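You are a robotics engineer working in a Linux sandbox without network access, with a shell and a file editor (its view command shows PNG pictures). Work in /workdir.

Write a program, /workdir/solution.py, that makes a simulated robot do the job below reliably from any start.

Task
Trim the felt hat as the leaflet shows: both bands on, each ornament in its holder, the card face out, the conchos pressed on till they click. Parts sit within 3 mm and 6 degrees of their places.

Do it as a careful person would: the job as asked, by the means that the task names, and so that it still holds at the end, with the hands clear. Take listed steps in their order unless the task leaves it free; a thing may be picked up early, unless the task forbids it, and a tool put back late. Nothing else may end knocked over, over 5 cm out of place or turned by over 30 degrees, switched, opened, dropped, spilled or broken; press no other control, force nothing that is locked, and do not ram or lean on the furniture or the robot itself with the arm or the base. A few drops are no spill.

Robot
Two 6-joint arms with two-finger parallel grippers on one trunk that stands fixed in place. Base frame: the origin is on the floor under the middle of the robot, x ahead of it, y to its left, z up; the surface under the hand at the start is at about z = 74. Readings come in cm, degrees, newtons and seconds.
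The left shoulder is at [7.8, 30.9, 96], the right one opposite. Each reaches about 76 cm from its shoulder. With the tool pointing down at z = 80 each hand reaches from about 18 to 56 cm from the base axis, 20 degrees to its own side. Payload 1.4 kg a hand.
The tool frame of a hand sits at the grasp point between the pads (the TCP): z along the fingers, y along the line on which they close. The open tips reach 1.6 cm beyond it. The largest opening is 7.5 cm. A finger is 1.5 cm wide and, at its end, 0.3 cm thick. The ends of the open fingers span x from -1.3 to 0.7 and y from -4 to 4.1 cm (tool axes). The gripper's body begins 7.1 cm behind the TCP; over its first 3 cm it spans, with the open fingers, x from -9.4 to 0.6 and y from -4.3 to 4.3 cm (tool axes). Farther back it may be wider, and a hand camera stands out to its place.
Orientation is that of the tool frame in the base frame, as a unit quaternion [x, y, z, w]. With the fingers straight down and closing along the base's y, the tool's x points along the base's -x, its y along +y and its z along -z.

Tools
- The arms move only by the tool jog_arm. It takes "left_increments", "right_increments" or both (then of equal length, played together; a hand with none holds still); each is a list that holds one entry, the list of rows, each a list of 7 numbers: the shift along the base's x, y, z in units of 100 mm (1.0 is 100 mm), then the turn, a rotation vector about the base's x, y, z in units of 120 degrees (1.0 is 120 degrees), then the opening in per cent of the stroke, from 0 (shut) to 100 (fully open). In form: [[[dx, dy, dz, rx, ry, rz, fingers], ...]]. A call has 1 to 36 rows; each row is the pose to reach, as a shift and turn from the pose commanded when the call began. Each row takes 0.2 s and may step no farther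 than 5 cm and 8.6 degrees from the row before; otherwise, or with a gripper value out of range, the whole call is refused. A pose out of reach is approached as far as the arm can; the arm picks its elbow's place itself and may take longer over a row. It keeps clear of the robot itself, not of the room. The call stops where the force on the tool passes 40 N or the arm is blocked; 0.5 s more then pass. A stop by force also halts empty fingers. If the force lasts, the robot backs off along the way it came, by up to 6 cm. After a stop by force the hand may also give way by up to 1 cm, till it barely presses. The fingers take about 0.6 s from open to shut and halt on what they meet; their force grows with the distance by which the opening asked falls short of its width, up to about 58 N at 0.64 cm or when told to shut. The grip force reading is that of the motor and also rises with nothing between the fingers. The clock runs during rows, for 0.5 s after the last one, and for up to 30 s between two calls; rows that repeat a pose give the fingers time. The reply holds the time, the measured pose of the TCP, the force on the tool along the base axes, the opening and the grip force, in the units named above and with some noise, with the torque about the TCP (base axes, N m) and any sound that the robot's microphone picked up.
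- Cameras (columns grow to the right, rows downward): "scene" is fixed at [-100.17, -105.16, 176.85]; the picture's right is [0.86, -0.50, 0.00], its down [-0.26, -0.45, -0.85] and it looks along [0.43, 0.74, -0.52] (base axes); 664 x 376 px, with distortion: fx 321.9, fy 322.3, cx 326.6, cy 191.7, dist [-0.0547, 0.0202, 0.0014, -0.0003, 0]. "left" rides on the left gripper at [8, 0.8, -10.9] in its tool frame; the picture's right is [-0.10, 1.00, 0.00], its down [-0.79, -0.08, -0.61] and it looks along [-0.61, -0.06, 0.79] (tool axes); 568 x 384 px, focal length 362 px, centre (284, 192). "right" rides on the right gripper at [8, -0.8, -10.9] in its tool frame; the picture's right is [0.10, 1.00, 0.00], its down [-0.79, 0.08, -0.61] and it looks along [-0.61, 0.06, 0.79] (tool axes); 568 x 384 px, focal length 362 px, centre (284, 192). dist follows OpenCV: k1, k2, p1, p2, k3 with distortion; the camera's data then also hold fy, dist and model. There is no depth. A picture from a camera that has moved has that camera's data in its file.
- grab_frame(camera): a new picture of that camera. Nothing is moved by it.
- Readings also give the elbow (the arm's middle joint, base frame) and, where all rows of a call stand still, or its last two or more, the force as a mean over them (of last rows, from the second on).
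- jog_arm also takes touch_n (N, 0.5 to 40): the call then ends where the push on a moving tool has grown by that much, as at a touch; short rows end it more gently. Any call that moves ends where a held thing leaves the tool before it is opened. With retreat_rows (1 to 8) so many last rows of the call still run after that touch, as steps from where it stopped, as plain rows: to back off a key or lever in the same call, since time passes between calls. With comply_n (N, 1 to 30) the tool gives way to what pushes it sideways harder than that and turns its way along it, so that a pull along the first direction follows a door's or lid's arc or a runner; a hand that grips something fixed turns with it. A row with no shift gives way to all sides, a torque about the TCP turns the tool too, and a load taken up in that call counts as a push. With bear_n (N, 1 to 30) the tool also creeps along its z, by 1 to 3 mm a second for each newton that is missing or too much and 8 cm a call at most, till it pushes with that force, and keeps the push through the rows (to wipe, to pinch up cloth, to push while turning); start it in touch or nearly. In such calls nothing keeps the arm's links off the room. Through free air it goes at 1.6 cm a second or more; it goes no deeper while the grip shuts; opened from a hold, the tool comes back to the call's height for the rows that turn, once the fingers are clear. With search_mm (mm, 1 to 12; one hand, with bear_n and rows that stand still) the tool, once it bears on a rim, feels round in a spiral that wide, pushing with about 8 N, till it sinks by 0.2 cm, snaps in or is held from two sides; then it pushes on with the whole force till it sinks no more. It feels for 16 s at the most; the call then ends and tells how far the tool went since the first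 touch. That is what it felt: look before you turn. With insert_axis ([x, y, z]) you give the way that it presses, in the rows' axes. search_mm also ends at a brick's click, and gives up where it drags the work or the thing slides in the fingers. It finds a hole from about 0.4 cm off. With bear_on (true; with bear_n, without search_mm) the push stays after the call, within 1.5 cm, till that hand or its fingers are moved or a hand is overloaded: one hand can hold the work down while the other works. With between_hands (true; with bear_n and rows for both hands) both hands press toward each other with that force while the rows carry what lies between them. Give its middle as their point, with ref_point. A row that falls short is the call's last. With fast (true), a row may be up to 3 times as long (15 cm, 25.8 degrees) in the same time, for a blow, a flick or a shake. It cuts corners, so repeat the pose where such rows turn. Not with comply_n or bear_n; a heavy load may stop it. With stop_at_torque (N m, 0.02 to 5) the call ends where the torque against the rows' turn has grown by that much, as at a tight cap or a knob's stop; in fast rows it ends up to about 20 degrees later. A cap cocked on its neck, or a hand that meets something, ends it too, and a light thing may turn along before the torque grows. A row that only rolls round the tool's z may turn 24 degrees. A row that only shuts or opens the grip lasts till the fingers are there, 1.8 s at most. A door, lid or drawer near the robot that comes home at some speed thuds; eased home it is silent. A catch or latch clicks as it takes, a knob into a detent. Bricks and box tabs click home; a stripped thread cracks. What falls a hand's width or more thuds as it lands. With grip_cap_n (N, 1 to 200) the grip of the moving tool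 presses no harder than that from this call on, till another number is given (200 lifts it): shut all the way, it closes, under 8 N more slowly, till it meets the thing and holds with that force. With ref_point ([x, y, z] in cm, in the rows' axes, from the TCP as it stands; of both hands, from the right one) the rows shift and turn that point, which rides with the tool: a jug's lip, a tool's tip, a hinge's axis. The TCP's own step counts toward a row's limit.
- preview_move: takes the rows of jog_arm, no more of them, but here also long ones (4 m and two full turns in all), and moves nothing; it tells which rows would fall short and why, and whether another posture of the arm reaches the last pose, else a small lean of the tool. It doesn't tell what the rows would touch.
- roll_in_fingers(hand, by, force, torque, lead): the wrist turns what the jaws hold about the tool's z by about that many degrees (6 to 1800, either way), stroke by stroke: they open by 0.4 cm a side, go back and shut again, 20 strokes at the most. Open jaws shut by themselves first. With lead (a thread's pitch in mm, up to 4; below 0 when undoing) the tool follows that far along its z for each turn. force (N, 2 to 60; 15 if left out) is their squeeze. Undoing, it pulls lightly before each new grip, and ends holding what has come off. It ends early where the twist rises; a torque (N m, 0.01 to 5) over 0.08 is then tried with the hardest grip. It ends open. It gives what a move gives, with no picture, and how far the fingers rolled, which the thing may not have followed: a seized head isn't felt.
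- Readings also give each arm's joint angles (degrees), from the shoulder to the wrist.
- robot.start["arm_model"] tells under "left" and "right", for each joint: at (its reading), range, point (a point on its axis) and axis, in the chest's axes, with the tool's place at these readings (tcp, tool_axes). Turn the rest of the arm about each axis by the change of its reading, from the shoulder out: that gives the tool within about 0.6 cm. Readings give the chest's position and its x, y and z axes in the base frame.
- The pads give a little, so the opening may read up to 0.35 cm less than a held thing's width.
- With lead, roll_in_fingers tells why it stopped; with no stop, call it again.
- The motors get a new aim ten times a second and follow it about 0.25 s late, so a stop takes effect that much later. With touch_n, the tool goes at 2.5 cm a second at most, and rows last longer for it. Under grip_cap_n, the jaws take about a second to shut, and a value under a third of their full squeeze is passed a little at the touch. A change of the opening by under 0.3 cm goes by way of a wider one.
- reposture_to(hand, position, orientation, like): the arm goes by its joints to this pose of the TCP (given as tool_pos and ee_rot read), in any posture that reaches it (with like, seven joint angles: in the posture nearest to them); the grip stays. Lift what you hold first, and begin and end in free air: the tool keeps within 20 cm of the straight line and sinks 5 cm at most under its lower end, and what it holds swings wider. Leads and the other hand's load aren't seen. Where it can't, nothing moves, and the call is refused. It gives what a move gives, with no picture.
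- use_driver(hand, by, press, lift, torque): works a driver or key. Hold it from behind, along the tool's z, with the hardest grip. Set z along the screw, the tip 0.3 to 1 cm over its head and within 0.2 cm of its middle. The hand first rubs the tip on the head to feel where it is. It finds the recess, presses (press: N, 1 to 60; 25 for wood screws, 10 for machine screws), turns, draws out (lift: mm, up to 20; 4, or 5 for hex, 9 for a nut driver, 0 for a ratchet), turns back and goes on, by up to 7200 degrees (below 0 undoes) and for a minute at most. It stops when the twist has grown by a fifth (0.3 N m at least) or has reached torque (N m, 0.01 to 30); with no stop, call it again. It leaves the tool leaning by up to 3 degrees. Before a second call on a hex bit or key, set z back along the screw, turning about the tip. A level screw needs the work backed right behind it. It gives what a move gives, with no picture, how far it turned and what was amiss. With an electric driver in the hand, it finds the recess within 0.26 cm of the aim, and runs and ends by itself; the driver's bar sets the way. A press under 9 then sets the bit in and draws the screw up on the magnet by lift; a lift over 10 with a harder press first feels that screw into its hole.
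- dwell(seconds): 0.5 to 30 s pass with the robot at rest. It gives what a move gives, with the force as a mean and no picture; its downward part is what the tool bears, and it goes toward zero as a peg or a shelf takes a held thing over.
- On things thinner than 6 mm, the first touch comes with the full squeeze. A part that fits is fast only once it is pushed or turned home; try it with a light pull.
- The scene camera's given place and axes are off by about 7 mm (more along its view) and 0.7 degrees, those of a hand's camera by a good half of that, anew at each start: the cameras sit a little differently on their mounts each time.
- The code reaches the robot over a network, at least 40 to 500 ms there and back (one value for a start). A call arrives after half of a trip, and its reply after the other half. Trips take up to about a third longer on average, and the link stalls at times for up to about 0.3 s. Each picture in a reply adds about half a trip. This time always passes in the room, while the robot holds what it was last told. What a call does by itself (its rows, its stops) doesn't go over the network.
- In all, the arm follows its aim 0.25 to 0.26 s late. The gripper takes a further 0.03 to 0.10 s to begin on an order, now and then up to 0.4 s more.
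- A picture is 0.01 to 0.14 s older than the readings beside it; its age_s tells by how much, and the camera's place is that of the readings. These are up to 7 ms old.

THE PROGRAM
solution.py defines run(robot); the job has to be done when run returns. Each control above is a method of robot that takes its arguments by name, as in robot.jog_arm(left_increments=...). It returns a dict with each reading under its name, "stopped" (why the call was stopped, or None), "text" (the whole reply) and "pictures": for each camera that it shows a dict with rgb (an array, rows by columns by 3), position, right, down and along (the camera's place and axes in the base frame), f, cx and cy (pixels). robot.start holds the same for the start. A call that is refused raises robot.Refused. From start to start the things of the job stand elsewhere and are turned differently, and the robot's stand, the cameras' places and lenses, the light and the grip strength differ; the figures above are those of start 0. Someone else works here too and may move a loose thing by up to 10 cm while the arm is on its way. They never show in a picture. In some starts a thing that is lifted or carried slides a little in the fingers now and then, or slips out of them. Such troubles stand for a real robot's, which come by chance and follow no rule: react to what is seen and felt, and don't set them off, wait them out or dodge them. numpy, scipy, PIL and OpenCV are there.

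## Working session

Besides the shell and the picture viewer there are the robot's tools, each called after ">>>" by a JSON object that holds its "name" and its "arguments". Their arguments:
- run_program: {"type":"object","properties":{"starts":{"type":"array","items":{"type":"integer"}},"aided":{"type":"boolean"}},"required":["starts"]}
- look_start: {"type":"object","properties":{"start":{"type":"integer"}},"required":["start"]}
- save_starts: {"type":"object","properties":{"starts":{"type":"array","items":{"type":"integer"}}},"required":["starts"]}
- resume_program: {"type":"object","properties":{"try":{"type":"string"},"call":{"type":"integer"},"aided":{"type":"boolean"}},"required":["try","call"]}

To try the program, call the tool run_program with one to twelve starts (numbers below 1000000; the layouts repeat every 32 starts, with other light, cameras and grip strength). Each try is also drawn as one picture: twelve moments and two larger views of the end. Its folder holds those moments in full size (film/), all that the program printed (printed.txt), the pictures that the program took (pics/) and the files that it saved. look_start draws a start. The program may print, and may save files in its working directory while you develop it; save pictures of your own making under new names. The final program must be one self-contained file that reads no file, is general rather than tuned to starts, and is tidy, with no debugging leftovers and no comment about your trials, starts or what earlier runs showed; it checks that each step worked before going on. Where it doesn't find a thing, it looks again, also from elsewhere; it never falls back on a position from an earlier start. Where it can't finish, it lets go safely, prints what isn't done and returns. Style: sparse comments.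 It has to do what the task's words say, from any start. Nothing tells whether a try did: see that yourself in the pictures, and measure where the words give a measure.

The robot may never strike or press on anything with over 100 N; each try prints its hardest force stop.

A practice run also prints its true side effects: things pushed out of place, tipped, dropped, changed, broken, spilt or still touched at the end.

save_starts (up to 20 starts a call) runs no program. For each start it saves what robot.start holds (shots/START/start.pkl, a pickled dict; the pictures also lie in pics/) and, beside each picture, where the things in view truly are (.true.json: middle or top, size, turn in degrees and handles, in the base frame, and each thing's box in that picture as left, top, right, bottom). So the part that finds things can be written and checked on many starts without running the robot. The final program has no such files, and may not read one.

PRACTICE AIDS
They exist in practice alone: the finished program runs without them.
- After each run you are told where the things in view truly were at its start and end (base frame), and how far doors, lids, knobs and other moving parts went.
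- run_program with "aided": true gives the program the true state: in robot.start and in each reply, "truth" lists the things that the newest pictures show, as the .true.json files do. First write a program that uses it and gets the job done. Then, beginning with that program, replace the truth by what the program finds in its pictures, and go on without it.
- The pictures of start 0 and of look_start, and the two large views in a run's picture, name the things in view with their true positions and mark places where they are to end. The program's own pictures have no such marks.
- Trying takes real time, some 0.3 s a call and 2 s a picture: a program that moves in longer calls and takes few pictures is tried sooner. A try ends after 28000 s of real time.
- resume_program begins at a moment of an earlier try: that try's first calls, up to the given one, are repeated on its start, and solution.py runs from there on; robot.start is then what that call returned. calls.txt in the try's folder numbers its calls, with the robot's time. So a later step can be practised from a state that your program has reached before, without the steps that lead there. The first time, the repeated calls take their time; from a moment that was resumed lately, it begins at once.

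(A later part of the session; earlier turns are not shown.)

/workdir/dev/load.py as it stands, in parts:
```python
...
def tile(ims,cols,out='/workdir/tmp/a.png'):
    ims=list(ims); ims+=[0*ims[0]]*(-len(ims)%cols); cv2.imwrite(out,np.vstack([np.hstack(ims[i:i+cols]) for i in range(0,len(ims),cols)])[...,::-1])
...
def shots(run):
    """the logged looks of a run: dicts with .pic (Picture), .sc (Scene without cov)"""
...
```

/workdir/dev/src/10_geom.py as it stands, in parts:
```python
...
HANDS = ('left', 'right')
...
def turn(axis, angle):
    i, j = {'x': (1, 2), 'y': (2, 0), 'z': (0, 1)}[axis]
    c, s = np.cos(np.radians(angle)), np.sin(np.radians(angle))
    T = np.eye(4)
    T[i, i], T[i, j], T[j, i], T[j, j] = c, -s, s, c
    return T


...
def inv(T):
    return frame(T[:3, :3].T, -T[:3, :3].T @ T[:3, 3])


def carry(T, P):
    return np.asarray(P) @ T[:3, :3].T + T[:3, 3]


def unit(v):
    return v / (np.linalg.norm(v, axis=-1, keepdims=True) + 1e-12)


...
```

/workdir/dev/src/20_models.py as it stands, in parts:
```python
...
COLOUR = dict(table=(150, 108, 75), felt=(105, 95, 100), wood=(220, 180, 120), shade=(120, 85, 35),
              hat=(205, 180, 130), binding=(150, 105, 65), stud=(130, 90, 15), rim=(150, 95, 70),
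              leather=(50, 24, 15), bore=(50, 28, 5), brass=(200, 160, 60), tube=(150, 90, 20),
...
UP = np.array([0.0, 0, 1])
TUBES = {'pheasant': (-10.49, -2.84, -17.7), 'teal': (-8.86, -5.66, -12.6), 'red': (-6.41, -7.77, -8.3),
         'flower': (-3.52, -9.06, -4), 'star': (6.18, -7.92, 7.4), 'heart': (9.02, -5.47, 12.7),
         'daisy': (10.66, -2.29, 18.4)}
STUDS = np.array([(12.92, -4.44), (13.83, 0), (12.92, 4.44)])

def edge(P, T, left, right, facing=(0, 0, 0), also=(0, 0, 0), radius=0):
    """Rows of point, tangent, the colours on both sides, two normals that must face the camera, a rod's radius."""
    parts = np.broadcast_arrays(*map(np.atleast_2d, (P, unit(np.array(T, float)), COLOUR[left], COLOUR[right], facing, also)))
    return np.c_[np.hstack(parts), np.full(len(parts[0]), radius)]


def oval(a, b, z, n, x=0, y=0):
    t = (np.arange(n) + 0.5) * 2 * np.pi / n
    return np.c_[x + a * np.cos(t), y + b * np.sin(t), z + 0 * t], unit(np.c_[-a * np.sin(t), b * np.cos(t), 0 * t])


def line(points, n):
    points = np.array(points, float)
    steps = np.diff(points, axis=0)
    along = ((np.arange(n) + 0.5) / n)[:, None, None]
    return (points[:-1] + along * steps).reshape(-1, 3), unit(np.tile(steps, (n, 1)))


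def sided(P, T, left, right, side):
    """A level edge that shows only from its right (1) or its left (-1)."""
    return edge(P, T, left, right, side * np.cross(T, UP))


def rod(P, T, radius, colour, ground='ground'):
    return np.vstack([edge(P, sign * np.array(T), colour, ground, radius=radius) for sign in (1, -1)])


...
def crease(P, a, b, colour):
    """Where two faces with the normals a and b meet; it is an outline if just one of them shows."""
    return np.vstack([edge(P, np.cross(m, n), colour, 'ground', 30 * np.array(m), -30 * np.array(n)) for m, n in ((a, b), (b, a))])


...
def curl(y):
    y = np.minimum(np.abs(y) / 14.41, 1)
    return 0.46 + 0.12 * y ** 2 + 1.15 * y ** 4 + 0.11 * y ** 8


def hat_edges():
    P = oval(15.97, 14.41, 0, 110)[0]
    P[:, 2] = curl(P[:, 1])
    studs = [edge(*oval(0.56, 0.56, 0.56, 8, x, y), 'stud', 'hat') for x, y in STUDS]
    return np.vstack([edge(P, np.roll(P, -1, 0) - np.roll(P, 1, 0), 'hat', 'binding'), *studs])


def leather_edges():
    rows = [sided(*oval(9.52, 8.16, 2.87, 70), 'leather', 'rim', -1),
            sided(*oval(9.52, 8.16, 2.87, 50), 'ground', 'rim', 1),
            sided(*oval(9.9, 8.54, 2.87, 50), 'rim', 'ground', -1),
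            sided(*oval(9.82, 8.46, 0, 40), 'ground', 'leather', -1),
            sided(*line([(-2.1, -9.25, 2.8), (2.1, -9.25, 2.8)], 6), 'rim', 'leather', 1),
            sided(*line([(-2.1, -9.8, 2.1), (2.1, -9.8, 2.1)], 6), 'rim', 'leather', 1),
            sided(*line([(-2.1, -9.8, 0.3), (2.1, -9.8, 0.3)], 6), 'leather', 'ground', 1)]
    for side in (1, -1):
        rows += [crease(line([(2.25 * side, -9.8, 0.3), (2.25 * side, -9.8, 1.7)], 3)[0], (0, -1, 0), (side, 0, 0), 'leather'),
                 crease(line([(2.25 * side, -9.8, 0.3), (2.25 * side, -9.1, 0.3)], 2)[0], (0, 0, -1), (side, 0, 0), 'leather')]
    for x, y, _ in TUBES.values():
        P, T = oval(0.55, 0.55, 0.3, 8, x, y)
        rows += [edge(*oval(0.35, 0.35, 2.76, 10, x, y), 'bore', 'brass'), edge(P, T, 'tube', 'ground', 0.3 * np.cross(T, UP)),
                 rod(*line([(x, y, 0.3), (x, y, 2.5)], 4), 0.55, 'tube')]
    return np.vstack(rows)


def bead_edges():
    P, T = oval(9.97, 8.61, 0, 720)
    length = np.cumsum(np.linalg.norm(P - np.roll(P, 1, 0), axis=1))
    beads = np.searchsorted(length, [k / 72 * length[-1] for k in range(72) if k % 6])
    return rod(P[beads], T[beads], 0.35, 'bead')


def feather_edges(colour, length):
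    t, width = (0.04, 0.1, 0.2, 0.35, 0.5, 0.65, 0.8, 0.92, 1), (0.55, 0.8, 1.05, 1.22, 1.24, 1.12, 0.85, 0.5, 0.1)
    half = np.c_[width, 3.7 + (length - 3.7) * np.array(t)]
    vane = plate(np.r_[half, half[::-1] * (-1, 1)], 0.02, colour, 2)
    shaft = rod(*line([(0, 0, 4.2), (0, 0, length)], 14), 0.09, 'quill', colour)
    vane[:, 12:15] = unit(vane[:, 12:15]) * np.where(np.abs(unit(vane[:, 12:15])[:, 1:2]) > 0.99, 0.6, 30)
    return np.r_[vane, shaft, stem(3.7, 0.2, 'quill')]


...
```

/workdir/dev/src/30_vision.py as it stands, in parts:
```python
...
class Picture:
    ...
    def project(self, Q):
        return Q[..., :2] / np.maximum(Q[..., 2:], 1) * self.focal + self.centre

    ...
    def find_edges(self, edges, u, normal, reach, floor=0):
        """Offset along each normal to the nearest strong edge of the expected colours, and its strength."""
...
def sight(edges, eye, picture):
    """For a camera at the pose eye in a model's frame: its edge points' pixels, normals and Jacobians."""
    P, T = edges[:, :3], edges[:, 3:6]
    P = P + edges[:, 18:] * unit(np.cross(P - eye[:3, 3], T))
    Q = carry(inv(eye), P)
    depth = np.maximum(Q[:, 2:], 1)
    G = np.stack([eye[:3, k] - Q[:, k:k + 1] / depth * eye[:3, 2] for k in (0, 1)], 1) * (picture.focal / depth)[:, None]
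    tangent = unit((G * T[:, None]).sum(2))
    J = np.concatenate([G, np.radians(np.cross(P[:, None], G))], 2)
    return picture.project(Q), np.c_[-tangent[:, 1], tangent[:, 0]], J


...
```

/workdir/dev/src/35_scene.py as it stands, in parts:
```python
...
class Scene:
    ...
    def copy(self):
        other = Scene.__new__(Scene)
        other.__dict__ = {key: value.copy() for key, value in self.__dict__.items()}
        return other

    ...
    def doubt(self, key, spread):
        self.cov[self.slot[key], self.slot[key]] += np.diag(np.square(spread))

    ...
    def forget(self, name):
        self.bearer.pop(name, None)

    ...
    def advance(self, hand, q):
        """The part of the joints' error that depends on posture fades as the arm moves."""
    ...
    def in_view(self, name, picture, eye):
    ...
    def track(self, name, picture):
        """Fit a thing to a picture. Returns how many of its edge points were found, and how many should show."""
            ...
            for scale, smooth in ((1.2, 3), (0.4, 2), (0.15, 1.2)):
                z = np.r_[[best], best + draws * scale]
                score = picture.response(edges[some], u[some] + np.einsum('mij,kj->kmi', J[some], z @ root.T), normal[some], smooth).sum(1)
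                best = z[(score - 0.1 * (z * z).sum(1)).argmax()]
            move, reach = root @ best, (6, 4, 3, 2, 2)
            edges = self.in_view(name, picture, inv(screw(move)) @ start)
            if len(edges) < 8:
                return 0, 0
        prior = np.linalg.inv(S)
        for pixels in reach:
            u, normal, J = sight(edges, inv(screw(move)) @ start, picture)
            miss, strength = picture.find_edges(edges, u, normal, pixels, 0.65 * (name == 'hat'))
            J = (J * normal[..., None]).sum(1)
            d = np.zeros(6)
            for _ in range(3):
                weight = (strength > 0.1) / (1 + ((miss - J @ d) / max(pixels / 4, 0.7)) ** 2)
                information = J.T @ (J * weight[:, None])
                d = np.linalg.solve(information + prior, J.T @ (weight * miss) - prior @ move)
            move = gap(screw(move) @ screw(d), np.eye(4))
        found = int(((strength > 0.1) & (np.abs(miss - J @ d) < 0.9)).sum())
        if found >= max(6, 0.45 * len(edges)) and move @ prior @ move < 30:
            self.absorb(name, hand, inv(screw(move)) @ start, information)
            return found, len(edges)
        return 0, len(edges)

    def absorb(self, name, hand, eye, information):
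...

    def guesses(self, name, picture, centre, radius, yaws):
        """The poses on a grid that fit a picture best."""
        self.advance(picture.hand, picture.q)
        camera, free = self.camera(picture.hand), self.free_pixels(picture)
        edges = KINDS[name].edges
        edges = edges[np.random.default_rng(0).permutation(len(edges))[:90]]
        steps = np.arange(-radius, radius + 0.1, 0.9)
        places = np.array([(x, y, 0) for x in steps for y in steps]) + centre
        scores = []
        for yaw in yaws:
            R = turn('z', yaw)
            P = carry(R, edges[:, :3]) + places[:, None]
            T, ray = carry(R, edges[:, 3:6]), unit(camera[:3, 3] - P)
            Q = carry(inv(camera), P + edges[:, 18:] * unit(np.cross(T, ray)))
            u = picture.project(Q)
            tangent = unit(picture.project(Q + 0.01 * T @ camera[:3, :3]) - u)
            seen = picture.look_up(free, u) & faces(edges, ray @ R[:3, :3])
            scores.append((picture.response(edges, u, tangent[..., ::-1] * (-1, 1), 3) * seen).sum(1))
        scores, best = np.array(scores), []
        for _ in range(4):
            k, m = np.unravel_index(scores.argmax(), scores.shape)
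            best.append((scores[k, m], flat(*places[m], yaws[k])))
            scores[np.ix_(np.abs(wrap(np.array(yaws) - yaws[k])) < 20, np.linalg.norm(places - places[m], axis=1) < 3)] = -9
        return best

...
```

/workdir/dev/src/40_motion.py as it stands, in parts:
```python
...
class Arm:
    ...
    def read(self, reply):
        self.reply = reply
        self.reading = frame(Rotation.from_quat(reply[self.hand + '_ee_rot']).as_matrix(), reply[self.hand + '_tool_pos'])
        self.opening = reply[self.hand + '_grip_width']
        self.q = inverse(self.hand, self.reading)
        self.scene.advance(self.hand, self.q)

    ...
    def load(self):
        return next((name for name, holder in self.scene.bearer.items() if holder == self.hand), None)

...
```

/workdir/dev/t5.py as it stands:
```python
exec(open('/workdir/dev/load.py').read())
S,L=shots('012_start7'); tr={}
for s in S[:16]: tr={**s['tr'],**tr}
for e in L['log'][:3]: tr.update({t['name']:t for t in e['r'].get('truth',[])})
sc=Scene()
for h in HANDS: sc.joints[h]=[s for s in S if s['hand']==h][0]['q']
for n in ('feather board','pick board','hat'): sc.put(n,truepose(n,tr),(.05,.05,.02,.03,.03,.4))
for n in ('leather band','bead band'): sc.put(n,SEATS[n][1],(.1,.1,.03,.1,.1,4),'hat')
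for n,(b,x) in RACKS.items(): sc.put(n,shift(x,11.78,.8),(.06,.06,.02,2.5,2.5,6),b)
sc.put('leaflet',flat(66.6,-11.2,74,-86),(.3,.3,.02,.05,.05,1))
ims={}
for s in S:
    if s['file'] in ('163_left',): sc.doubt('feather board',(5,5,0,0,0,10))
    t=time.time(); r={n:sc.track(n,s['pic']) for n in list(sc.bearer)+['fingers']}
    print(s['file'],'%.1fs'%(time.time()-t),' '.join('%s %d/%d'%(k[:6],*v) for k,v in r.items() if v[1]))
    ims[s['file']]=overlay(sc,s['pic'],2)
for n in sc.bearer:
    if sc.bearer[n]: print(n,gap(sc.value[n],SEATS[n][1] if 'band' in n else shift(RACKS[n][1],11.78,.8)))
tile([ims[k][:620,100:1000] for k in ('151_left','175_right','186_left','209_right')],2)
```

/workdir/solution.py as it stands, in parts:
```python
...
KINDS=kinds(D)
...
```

View /workdir/tmp/a.png

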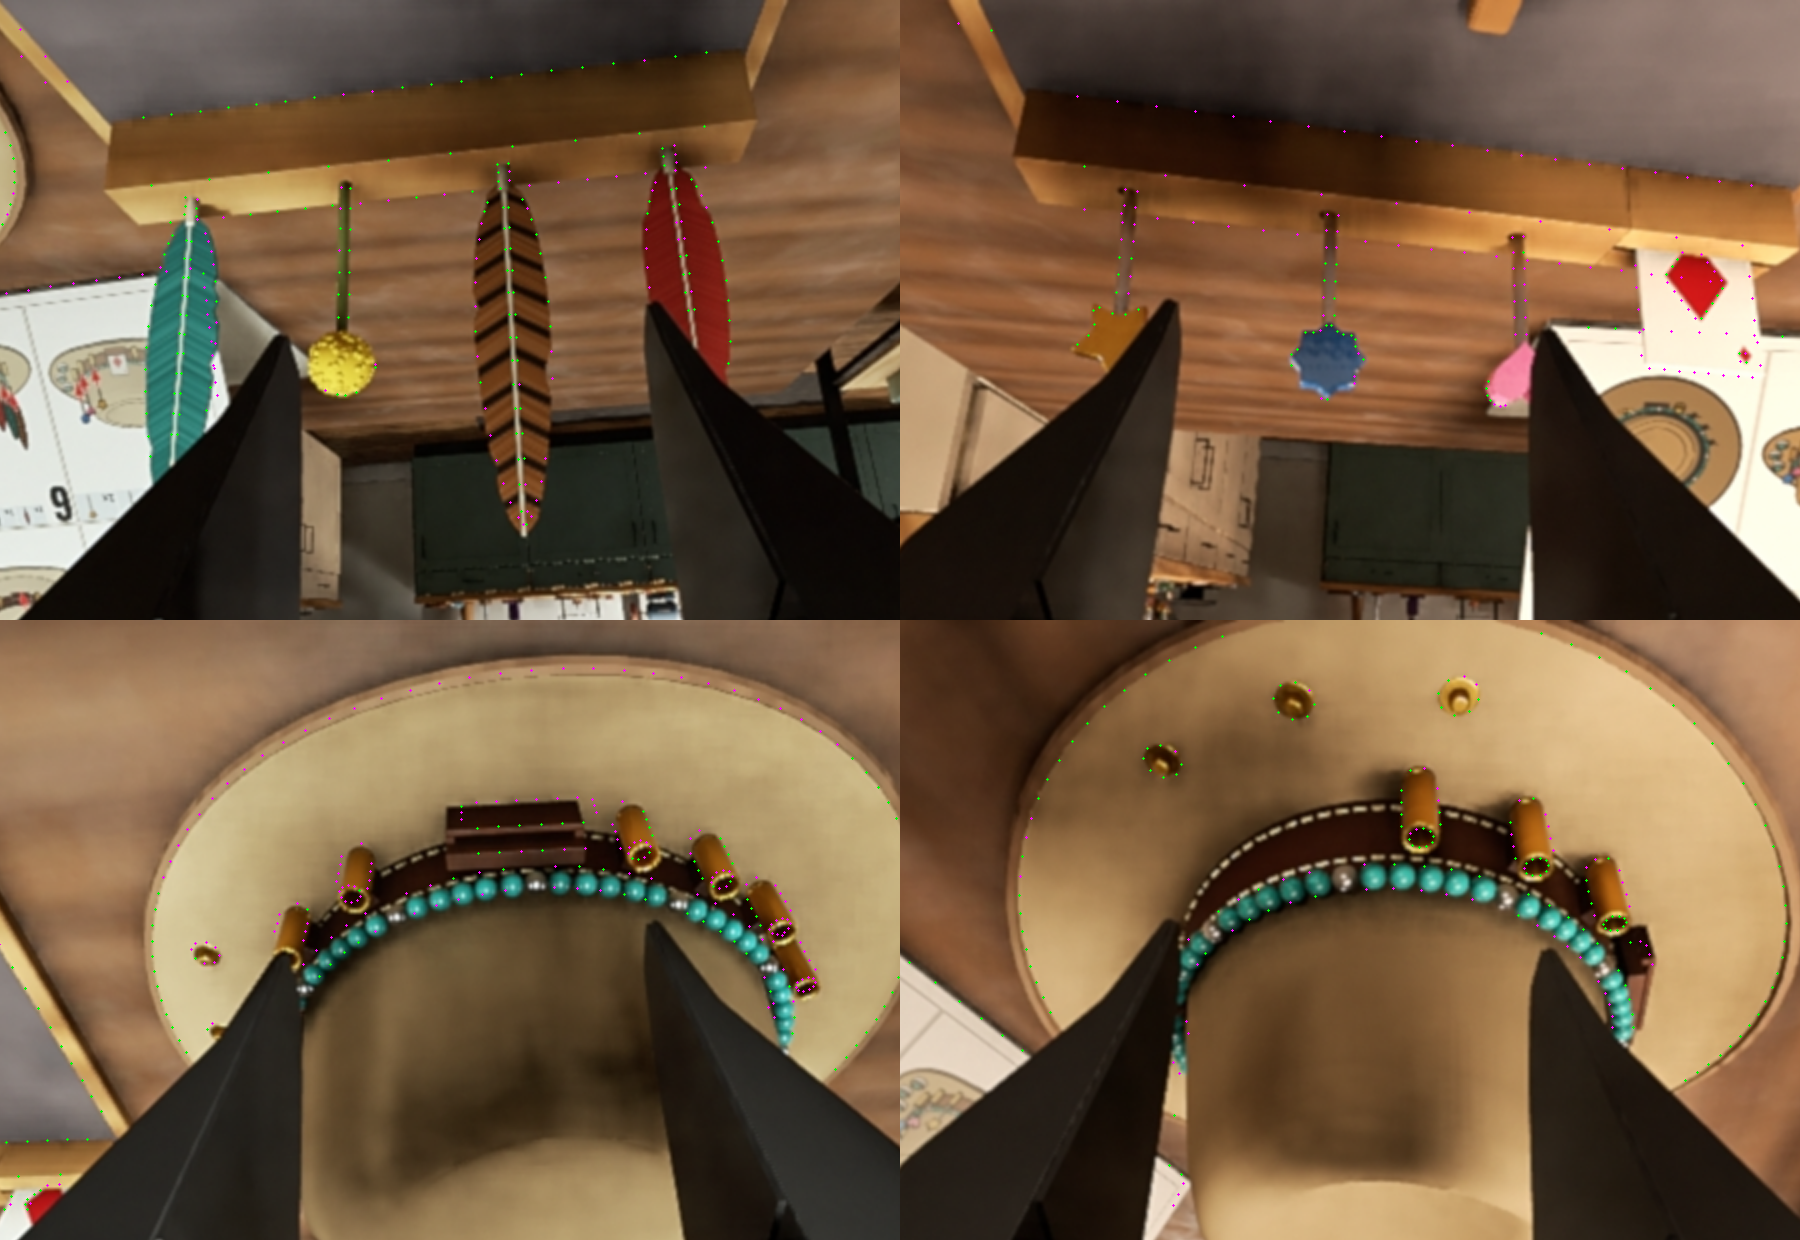

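```bash
cd /workdir && cat > dev/hist.py <<'E'
import pickle,sys
L=pickle.load(open(f'/workdir/runs/{sys.argv[1]}/log.pkl','rb'))
last={}; t0=0
for e in L['log']:
    t0=e['r'].get('time',t0)
    for t in e['r'].get('truth',[]):
        if any(k in t['name'] for k in sys.argv[2:]):
            v=(t['centre'],t['yaw'],t['tilt'])
            if last.get(t['name'])!=v: last[t['name']]=v; print(e['n'],t0,t['name'][:8],*v)
E
python3 dev/hist.py 012_start7 felt band; python3 - <<'E'
import pickle
L=pickle.load(open('/workdir/runs/012_start7/log.pkl','rb'))
for e in L['log']:
    if 'left_wrist_force' in e['r'] and 46<e['n']<66: print('  ',e['n'],e['r']['left_tool_pos'],e['r']['left_wrist_force'],e['r']['right_tool_pos'],e['r']['right_wrist_force'])
E
```

```text
1 0 western  [38.1, -7.7, 79.6] -90.0 0
1 0 leather  [37.6, -7.8, 75.9] -94.0 0
1 0 turquois [38.1, -7.8, 77.7] -94.0 0
   47 [24.1, 41.94, 100.4] [0.8, -0.4, -1.9] [24.04, -42.1, 100.46] [2.9, -2.5, 2.0]
   48 [25.92, -8.76, 87.53] [-2.4, 4.4, -0.4] [23.99, -42.08, 100.46] [1.8, -2.1, 1.5]
   50 [28.36, 0.23, 85.78] [3.2, -5.9, 0.4] [23.98, -42.06, 100.45] [2.2, -2.6, 1.7]
   52 [25.26, 3.81, 92.41] [3.0, -3.0, 2.1] [23.97, -42.05, 100.44] [1.4, -2.2, 1.2]
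   54 [34.47, 7.86, 90.41] [-5.4, 0.5, -1.2] [23.96, -42.03, 100.44] [2.4, -1.8, 1.1]
   56 [35.98, 5.21, 84.28] [-4.2, 3.5, 0.2] [23.95, -42.03, 100.43] [1.7, -2.8, 1.9]
   58 [21.22, -4.34, 91.74] [1.8, -4.1, -0.2] [23.92, -42.01, 100.42] [1.9, -2.5, 1.1]
   60 [23.68, 41.57, 100.23] [0.7, -1.1, -2.7] [23.9, -41.99, 100.42] [2.0, -2.1, 1.2]
   61 [23.68, 41.58, 100.27] [1.8, -0.5, -2.6] [26.08, -6.95, 87.75] [0.2, -0.2, 0.8]
   63 [23.69, 41.58, 100.29] [1.5, -0.5, -0.8] [27.95, -15.13, 86.06] [2.2, 2.1, -1.0]
   65 [23.69, 41.59, 100.31] [0.3, -0.2, -2.0] [25.39, -19.03, 92.66] [0.7, 2.8, 3.3]
```

```bash
cd /workdir && cat > dev/r3.py <<'E'
exec(open('/workdir/dev/load.py').read())
S,L=shots('012_start7'); S2,L2=shots('011_start10'); out=[]
for s in S[16:]+S2[:6]+S2[18:20]:
    eye=s['sc'].eye('hat',s['hand']); t=np.radians(np.arange(0,360,.6))[None]; d=np.arange(1.0,-.9,-.04)[:,None]
    P=np.stack([(15.97+d)*np.cos(t),(14.41+d)*np.sin(t),curl(14.41*np.sin(t))+0*d],-1)
    u=s['pic'].project(carry(inv(eye),P)).astype(np.float32); I=cv2.remap(s['data']['rgb'],u[...,0],u[...,1],cv2.INTER_CUBIC)
    if s['counts'].get('hat',(0,0))[0]<40: continue
    I=cv2.resize(I,None,fx=2.5,fy=1.5); I[38,::12]=(0,255,0); c=eye[:3,3]
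    cv2.putText(I,'%s az %.0f r %.0f z %.0f'%(s['file'],np.degrees(np.arctan2(c[1],c[0]))%360,np.hypot(*c[:2]),c[2]),(500,12),0,.45,(0,255,0),1); out.append(I)
tile(out[:14],1)
E
python3 dev/r3.py
```

```text
(no output)
```

View /workdir/tmp/a.png

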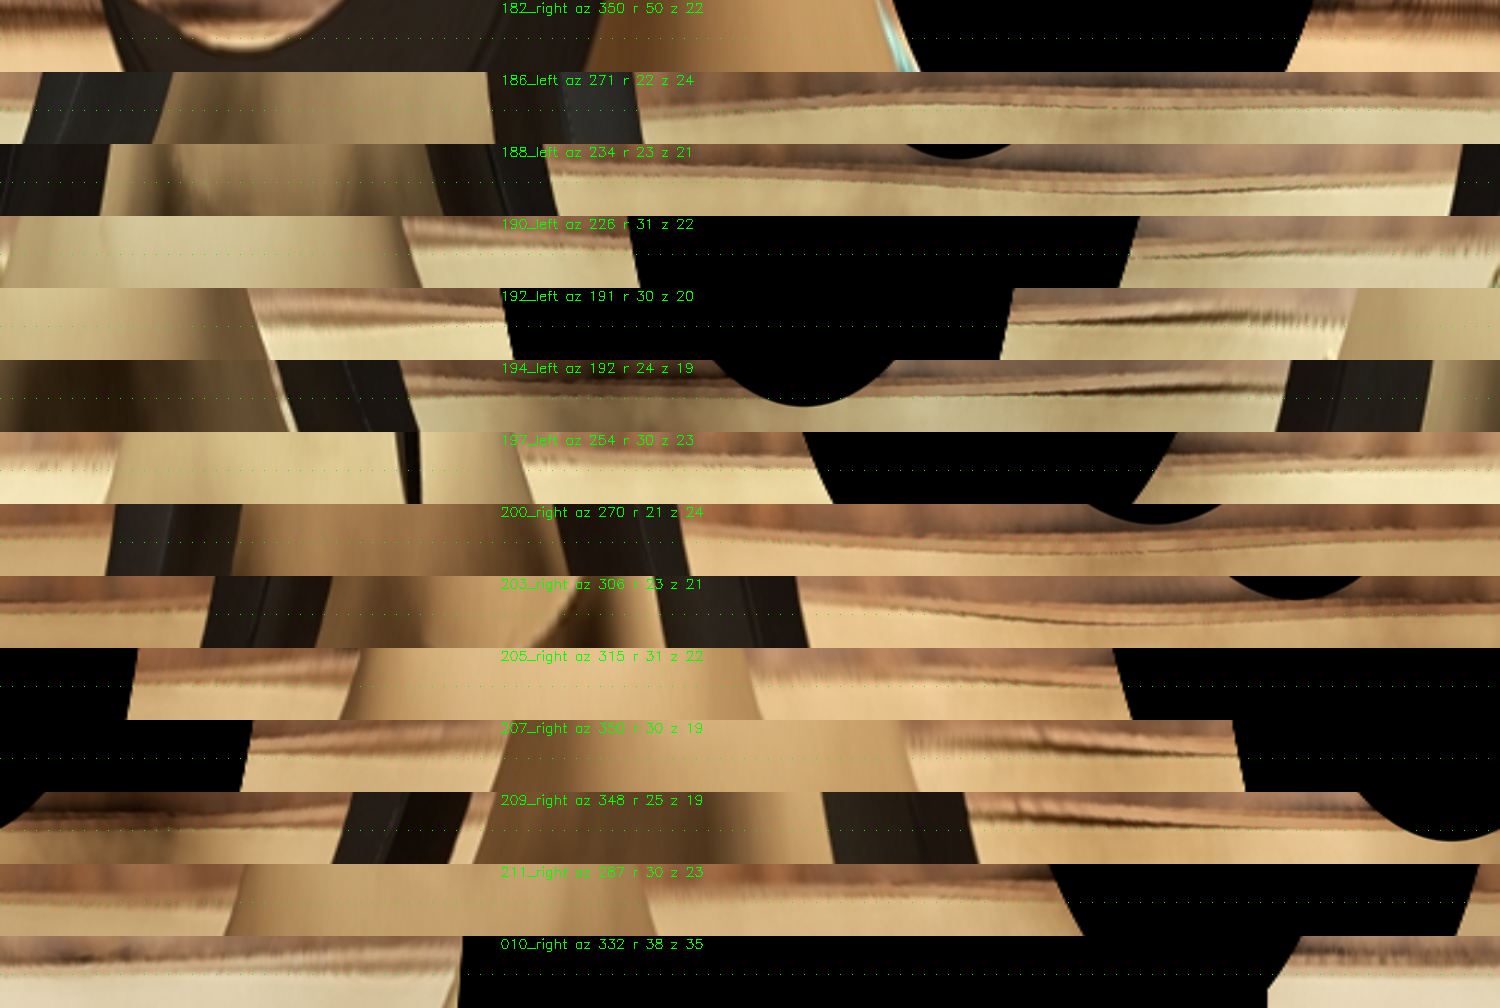

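```bash
cd /workdir && python3 - <<'E'
def edit(f,*pairs):
    s=open(f).read()
    for a,b in pairs:
        assert a in s,a
        s=s.replace(a,b)
    open(f,'w').write(s)
open('/workdir/dev/ed.py','w').write('''def edit(f,*pairs):
    f='/workdir/'+f; s=open(f).read()
    for a,b in pairs:
        assert a in s,a
        s=s.replace(a,b)
    open(f,'w').write(s)
def between(f,a,b,new):
    f='/workdir/'+f; s=open(f).read(); i=s.index(a); j=s.index(b,i) if b else len(s)
    open(f,'w').write(s[:i]+new+s[j:])
''')
exec(open('/workdir/dev/ed.py').read())
edit('dev/src/20_models.py',
('''also=(0, 0, 0), radius=0):
    """Rows of point, tangent, the colours on both sides, two normals that must face the camera, a rod's radius."""''',
'''also=(0, 0, 0), radius=0, weight=1):
    """Rows of point, tangent, left and right colour, two normals that must face the camera, a rod's radius, weight."""'''),
("np.full(len(parts[0]), radius)]","np.tile((radius, weight), (len(parts[0]), 1))]"))
between('dev/src/20_models.py','def hat_edges','def leather_edges','''def hat_edges(a=15.97, b=14.41, c=0.1, d=0.1, z=-0.1, r=0.2):
    P = oval(a, b, 0, 100)[0]
    P[:, 2] = curl(P[:, 1])
    T = np.roll(P, -1, 0) - np.roll(P, 1, 0)
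    studs = [edge(*oval(0.56, 0.56, 0.56, 10, x, y), 'stud', 'hat') for x, y in STUDS]
    return np.vstack([edge(P, T, 'hat', 'binding', weight=0.2), *studs,
                      edge(P[::2] * (1 + c / a, 1 + d / b, 1) + (0, 0, z), T[::2], 'binding', 'table', radius=r, weight=0.2)])


''')
edit('dev/src/20_models.py',("binding=(150, 105, 65)","binding=(180, 138, 95)"))
edit('dev/src/30_vision.py',("edges[:, 18:]","edges[:, 18:19]"))
edit('dev/src/35_scene.py',("edges[:, 18:]","edges[:, 18:19]"),
("weight = (strength > 0.1) / (1 + ((miss - J @ d) / max(pixels / 4, 0.7)) ** 2)","weight = trust * (strength > 0.08) / (1 + ((miss - J @ d) / max(pixels / 4, 0.7)) ** 2)"),
("(strength > 0.1) &","(strength > 0.08) &"),
("        prior = np.linalg.inv(S)\n","        prior, trust = np.linalg.inv(S), edges[:, 19] / (1 + edges[:, 19].sum() / 60)\n"),
("            self.absorb(name,","            self.surprise = [move @ prior @ move, blur]\n            self.absorb(name,"),
("    def guesses(",'''    def watch(self, picture, first=()):
        """Fit every thing that a picture shows, the best-defined ones first."""
        self.advance(picture.hand, picture.q)
        names = [name for name, bearer in self.bearer.items() if bearer not in HANDS or name in first]
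        worth = {name: self.in_view(name, picture, self.eye(name, picture.hand))[:, 19].sum() for name in names}
        counts = {name: self.track(name, picture) for name in sorted(names, key=lambda name: -worth[name]) if worth[name]}
        for name in [name for name, (found, expected) in counts.items() if expected and not found]:
            counts[name] = self.track(name, picture)
        return {name: counts.get(name, (0, 0)) for name in self.bearer}

    def guesses('''))
edit('dev/t5.py',("r={n:sc.track(n,s['pic']) for n in list(sc.bearer)+['fingers']}","r=sc.watch(s['pic']); sc.track('fingers',s['pic']); s['new']=sc.copy()"),
("    print(s['file']","    if s['file']>'180': print(s['file']"),("sc.doubt('feather board',(5,5,0,0,0,10))","[sc.forget(n) for n in ('red','teal','flower','pheasant','feather board')]"))
open('/workdir/dev/t5.py','a').write('''
def resid(name,fn,par,only=None):
    rows=[]
    for s in S:
        if name not in s['new']: continue
        p=s['pic']; eye=s['new'].eye(name,p.hand); E=fn(**par); KINDS[name].edges=np.c_[E,np.arange(len(E))]; V=s['new'].in_view(name,p,eye); KINDS[name].edges=E
        if len(V)<10: continue
        i=V[:,20].astype(int); u,nn,_=sight(E[i],eye,p); o,st=p.find_edges(E[i],u,nn,3,.65*(name=='hat'))
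        J=np.array([((sight(fn(**{**par,k:par[k]+.01})[i],eye,p)[0]-u)*nn).sum(1)/.01 for k in par]).T
        rows.append(np.c_[J,o][st>.08])
    R=np.vstack(rows); d=np.zeros(len(par))
    for _ in range(5):
        w=1/(1+((R[:,-1]-R[:,:-1]@d)/.7)**2); H=R[:,:-1].T@(R[:,:-1]*w[:,None])+np.eye(len(d))*30; d=np.linalg.solve(H,R[:,:-1].T@(w*R[:,-1]))
    print({k:round(par[k]+x,3) for k,x in zip(par,d)},np.median(abs(R[:,-1])),np.median(abs(R[:,-1]-R[:,:-1]@d)))
import inspect
for name,fn in (('hat',hat_edges),('leather band',leather_edges)):
    par={k:v.default for k,v in inspect.signature(fn).parameters.items()}
    if par: resid(name,fn,par)
''')
between('dev/src/20_models.py','def leather_edges','def bead_edges','''def leather_edges(by=9.25, bz=2.8, fy=9.8, fz=2.1, lz=0.3, w=2.25, tr=0.55, tb=0.3, br=0.35, tz=2.76):
    rows = [sided(*oval(9.52, 8.16, 2.87, 70), 'leather', 'rim', -1),
            sided(*oval(9.52, 8.16, 2.87, 50), 'ground', 'rim', 1),
            sided(*oval(9.9, 8.54, 2.87, 50), 'rim', 'ground', -1),
            sided(*oval(9.82, 8.46, 0, 40), 'ground', 'leather', -1),
            sided(*line([(-2.1, -by, bz), (2.1, -by, bz)], 6), 'rim', 'leather', 1),
            sided(*line([(-2.1, -fy, fz), (2.1, -fy, fz)], 6), 'rim', 'leather', 1),
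            sided(*line([(-2.1, -fy, lz), (2.1, -fy, lz)], 6), 'leather', 'ground', 1)]
    for side in (1, -1):
        rows += [crease(line([(w * side, -fy, 0.3), (w * side, -fy, 1.7)], 3)[0], (0, -1, 0), (side, 0, 0), 'leather'),
                 crease(line([(w * side, -fy, lz), (w * side, -9.1, lz)], 2)[0], (0, 0, -1), (side, 0, 0), 'leather')]
    for x, y, _ in TUBES.values():
        P, T = oval(tr, tr, tb, 8, x, y)
        rows += [edge(*oval(br, br, tz, 10, x, y), 'bore', 'brass'), edge(P, T, 'tube', 'ground', 0.3 * np.cross(T, UP)),
                 rod(*line([(x, y, 0.3), (x, y, 2.5)], 4), tr, 'tube')]
    return np.vstack(rows)


''')
E
export OMP_NUM_THREADS=1; timeout 500 python3 dev/t5.py
```

```text
180_right 0.6s pick b 63/68 card 38/42 heart 23/40 daisy 24/40 star 0/8 leafle 14/27
182_right 0.7s pick b 60/72 hat 46/60 leathe 47/63 bead b 31/43 card 38/40 heart 25/37 daisy 30/39 star 18/28 leafle 24/40
186_left 0.8s pick b 29/34 hat 68/100 leathe 76/148 bead b 24/49 card 7/9
188_left 0.7s pick b 8/8 hat 63/94 leathe 74/142 bead b 21/28 leafle 13/13
190_left 0.8s pick b 75/102 hat 42/66 leathe 38/76 bead b 36/67 card 37/40 heart 18/34 leafle 0/61
192_left 1.0s pick b 0/129 hat 32/58 leathe 45/60 bead b 30/66 card 0/40 heart 18/34 daisy 0/40 star 16/25 leafle 24/36
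194_left 0.4s pick b 9/9 hat 34/74 leathe 70/94 bead b 25/41 leafle 10/11
197_left 0.8s pick b 68/75 hat 73/95 leathe 96/167 bead b 40/66 heart 0/10 daisy 27/39 star 0/23 leafle 0/68
200_right 0.4s pick b 10/11 hat 90/115 leathe 95/145 bead b 35/46
203_right 0.4s hat 84/118 leathe 73/120 bead b 15/26
205_right 0.5s hat 39/57 leathe 39/69 bead b 40/65 leafle 0/47
207_right 0.4s hat 40/57 leathe 34/46 bead b 43/65 leafle 21/34
209_right 0.5s hat 77/102 leathe 49/70 bead b 27/44 leafle 11/14
211_right 0.6s hat 63/86 leathe 93/152 bead b 43/66 leafle 0/42
leather band [ 0.01  0.02 -0.01 -0.01  0.04 -3.37]
bead band [ 0.01  0.   -0.03 -0.02 -0.04 -1.72]
card [-0.   -0.02  0.    0.32 -0.33  0.01]
heart [-0.05  0.    0.   -3.41 -2.27 -0.07]
daisy [-0.   -0.02  0.   -3.33 -2.63  0.24]
star [ 0.04 -0.   -0.01 -2.8  -3.06 -0.16]
{'a': np.float64(15.981), 'b': np.float64(14.41), 'c': np.float64(0.543), 'd': np.float64(0.616), 'z': np.float64(-0.009), 'r': np.float64(-0.29)} 0.5627449539784745 0.5029397379620346
{'by': np.float64(9.381), 'bz': np.float64(2.622), 'fy': np.float64(9.814), 'fz': np.float64(1.802), 'lz': np.float64(0.226), 'w': np.float64(2.148), 'tr': np.float64(0.5), 'tb': np.float64(0.221), 'br': np.float64(0.343), 'tz': np.float64(2.809)} 0.7258993823463062 0.44166846752275457
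```

```bash
cd /workdir && python3 - <<'E'
exec(open('/workdir/dev/ed.py').read())
edit('dev/src/20_models.py',("by=9.25, bz=2.8, fy=9.8, fz=2.1, lz=0.3, w=2.25, tr=0.55, tb=0.3, br=0.35, tz=2.76","by=9.32, bz=2.7, fy=9.8, fz=1.8, lz=0.22, w=2.17, tr=0.5, tb=0.22, br=0.34, tz=2.8"),
("c=0.1, d=0.1, z=-0.1, r=0.2):","c=0.2, d=0.25, z=-0.15):"),("radius=r, weight","radius=0.1, weight"),
("def bead_edges():\n    P, T = oval(9.97, 8.61, 0, 720)","def bead_edges(r=0.35):\n    P, T = oval(9.97, 8.61, 0, 720)"),("T[beads], 0.35, 'bead')","T[beads], r, 'bead')"))
edit('dev/t5.py',("('leather band',leather_edges))","('leather band',leather_edges),('bead band',bead_edges))"),("round(par[k]+x,3)","float(round(par[k]+x,3))"),
("tile([ims[k][:620,100:1000] for k in ('151_left','175_right','186_left','209_right')],2)","tile([cv2.resize(ims[k][:400,200:1000],None,fx=1.1,fy=1.1) for k in ('200_right','197_left','186_left','209_right')],2)"))
E
export OMP_NUM_THREADS=1; timeout 500 python3 dev/t5.py | tail -19
```

```text
190_left 0.5s pick b 78/105 hat 45/66 leathe 59/77 bead b 36/66 card 37/40 heart 17/34 leafle 0/61
192_left 1.0s pick b 0/129 hat 35/58 leathe 45/60 bead b 0/66 card 0/40 heart 16/34 daisy 0/40 star 14/25 leafle 25/36
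194_left 0.4s pick b 9/9 hat 43/73 leathe 79/88 bead b 25/41 leafle 11/11
197_left 0.7s pick b 70/75 hat 78/95 leathe 129/166 bead b 42/66 heart 0/10 daisy 26/39 star 0/23 leafle 0/68
200_right 0.4s pick b 10/11 hat 87/116 leathe 111/143 bead b 35/46
203_right 0.3s hat 85/117 leathe 94/121 bead b 16/26
205_right 0.4s hat 43/57 leathe 53/69 bead b 43/65 leafle 0/47
207_right 0.3s hat 42/57 leathe 36/45 bead b 43/65 leafle 21/34
209_right 0.3s hat 75/103 leathe 55/71 bead b 24/44 leafle 11/14
211_right 0.4s hat 65/86 leathe 112/149 bead b 43/66 leafle 0/42
leather band [ 0.02  0.02 -0.03  0.01  0.03 -3.41]
bead band [ 0.02  0.   -0.02 -0.02 -0.04 -1.78]
card [-0.01 -0.02  0.    0.32 -0.32  0.01]
heart [-0.05  0.    0.   -3.43 -2.29 -0.14]
daisy [-0.01 -0.02  0.   -3.36 -2.63  0.25]
star [ 0.05 -0.   -0.01 -2.82 -3.1  -0.3 ]
{'a': 15.976, 'b': 14.407, 'c': 0.128, 'd': 0.262, 'z': -0.189} 0.5795336301912122 0.5817545912410539
{'by': 9.298, 'bz': 2.483, 'fy': 9.792, 'fz': 1.793, 'lz': 0.225, 'w': 2.16, 'tr': 0.496, 'tb': 0.229, 'br': 0.343, 'tz': 2.831} 0.46831432043257615 0.4190928929247704
{'r': 0.325} 0.7761858309766039 0.7147555478539072
```

View /workdir/tmp/a.png

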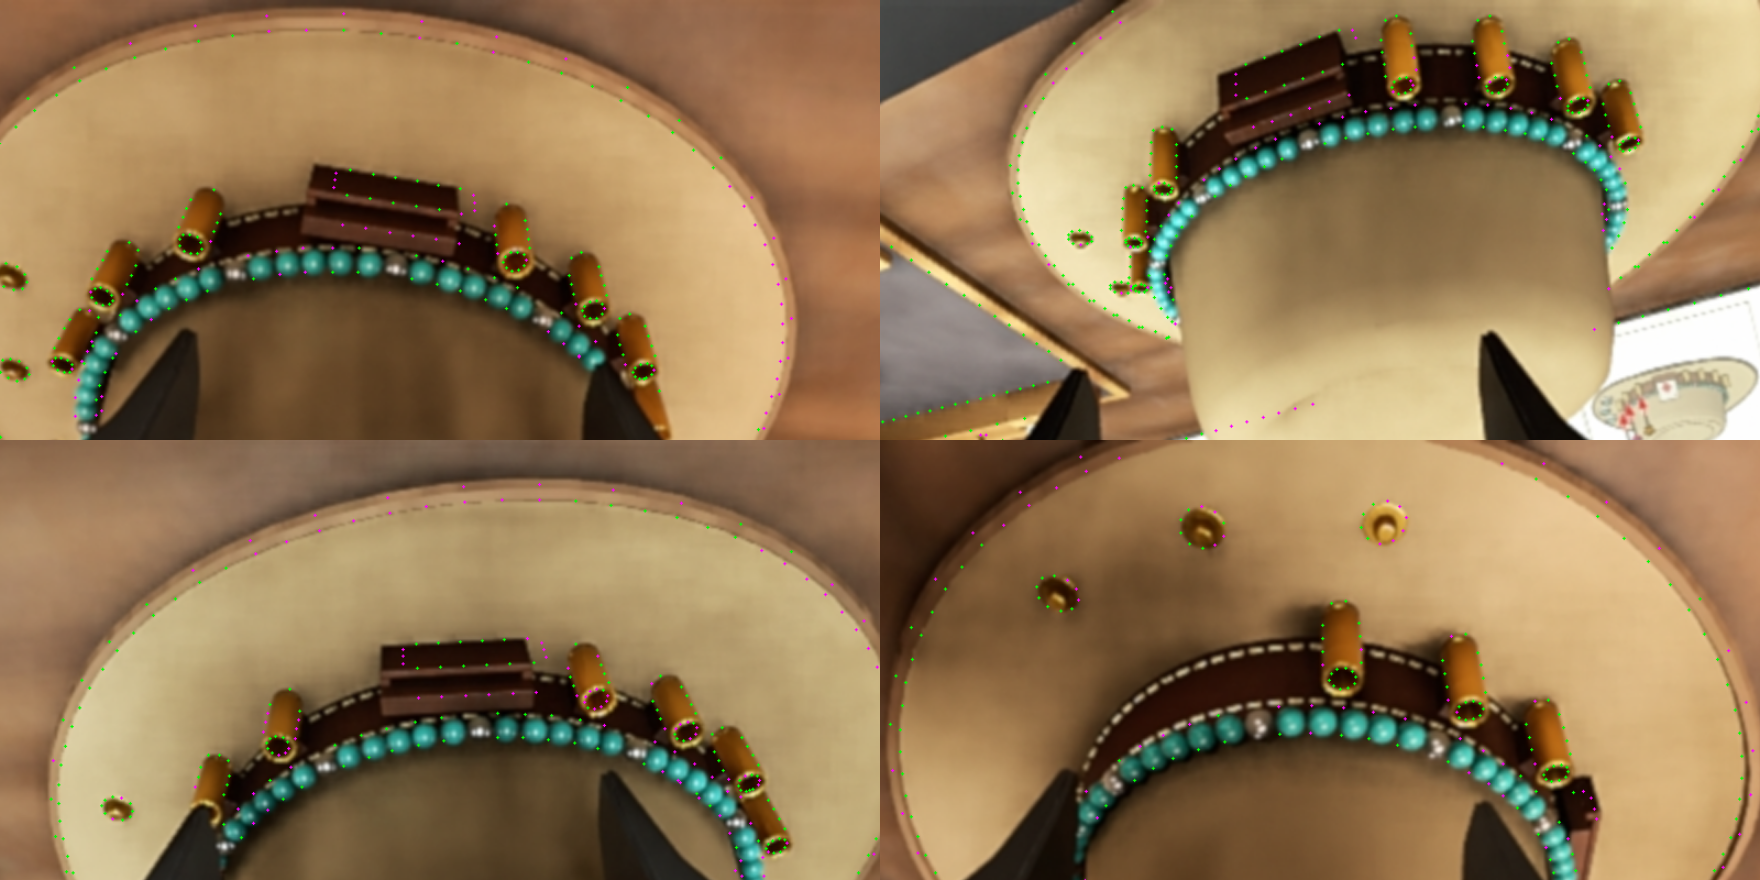

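```bash
cd /workdir && python3 - <<'E'
exec(open('/workdir/dev/ed.py').read())
edit('dev/src/20_models.py',("by=9.32, bz=2.7, fy=9.8, fz=1.8, lz=0.22, w=2.17,","c=0.47, by=9.28, bz=2.55, fy=9.8, fz=1.8, lz=0.22, w=2.22,"),
("(-2.1, -by","(c - 2.1, -by"),("(2.1, -by","(c + 2.1, -by"),("(-2.1, -fy","(c - 2.1, -fy"),("(2.1, -fy","(c + 2.1, -fy"),("(w * side","(c + w * side"),("c=0.2, d=0.25, z=-0.15","c=0.13, d=0.26, z=-0.19"))
between('dev/src/20_models.py','def bead_edges','def feather_edges','''def bead_edges(r=0.35, a=9.97, b=8.61, e=0.0):
    t = np.radians([5 * k for k in range(72) if k % 6])
    t += e * np.sin(2 * t)
    P, T = np.c_[a * np.cos(t), b * np.sin(t), 0 * t], unit(np.c_[-a * np.sin(t), b * np.cos(t), 0 * t])
    return np.vstack([rod(P, carry(turn('z', twist), T), r, 'bead') for twist in (-25, 25)])


''')
open('/workdir/dev/t5.py','a').write('''
out=[]
for s in S:
    if s['file'][:3] not in ('186','194','200','209','197'): continue
    eye=s['new'].eye('bead band',s['hand']); t=np.radians(np.arange(140,400,.15))[None]; d=np.arange(.8,-.8,-.025)[:,None]
    u=s['pic'].project(carry(inv(eye),np.stack([(9.97+d)*np.cos(t),(8.61+d)*np.sin(t),0*t*d],-1))).astype(np.float32); I=cv2.remap(s['data']['rgb'],u[...,0],u[...,1],cv2.INTER_CUBIC)
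    for k in range(52): cv2.circle(I,(int(k*5/.15),32),2,(255,0,0),-1)
    out.append(I)
tile(out,1,'/workdir/tmp/b.png')
''')
E
export OMP_NUM_THREADS=1; timeout 500 python3 dev/t5.py | tail -16
```

```text
197_left 0.5s pick b 69/75 hat 77/95 leathe 131/163 bead b 64/102 heart 0/10 daisy 27/39 star 0/23 leafle 0/68
200_right 0.4s pick b 10/11 hat 84/115 leathe 116/146 bead b 37/79
203_right 0.3s hat 81/117 leathe 99/120 bead b 26/48
205_right 0.3s hat 44/57 leathe 59/72 bead b 47/99 leafle 0/47
207_right 0.3s hat 43/57 leathe 40/50 bead b 51/94 leafle 21/34
209_right 0.3s hat 79/102 leathe 55/68 bead b 36/73 leafle 11/13
211_right 0.4s hat 74/86 leathe 113/147 bead b 50/102 leafle 0/42
leather band [-0.    0.02 -0.04  0.03  0.01 -3.35]
bead band [ 0.03  0.06  0.03 -0.11  0.03 -1.17]
card [-0.   -0.02  0.    0.35 -0.31  0.02]
heart [-0.05  0.    0.   -3.35 -2.27  0.01]
daisy [-0.01 -0.02  0.   -3.23 -2.62  0.2 ]
star [ 0.03  0.01 -0.01 -2.76 -2.92  0.28]
{'a': 15.978, 'b': 14.405, 'c': 0.064, 'd': 0.264, 'z': -0.25} 0.5168150346401161 0.5088534061815927
{'c': 0.599, 'by': 9.3, 'bz': 2.479, 'fy': 9.77, 'fz': 1.747, 'lz': 0.162, 'w': 2.279, 'tr': 0.497, 'tb': 0.221, 'br': 0.343, 'tz': 2.823} 0.41573379588104153 0.3598084812569899
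{'r': 0.335, 'a': 9.941, 'b': 8.617, 'e': -0.013} 0.9195590398238458 0.7841117211414985
```

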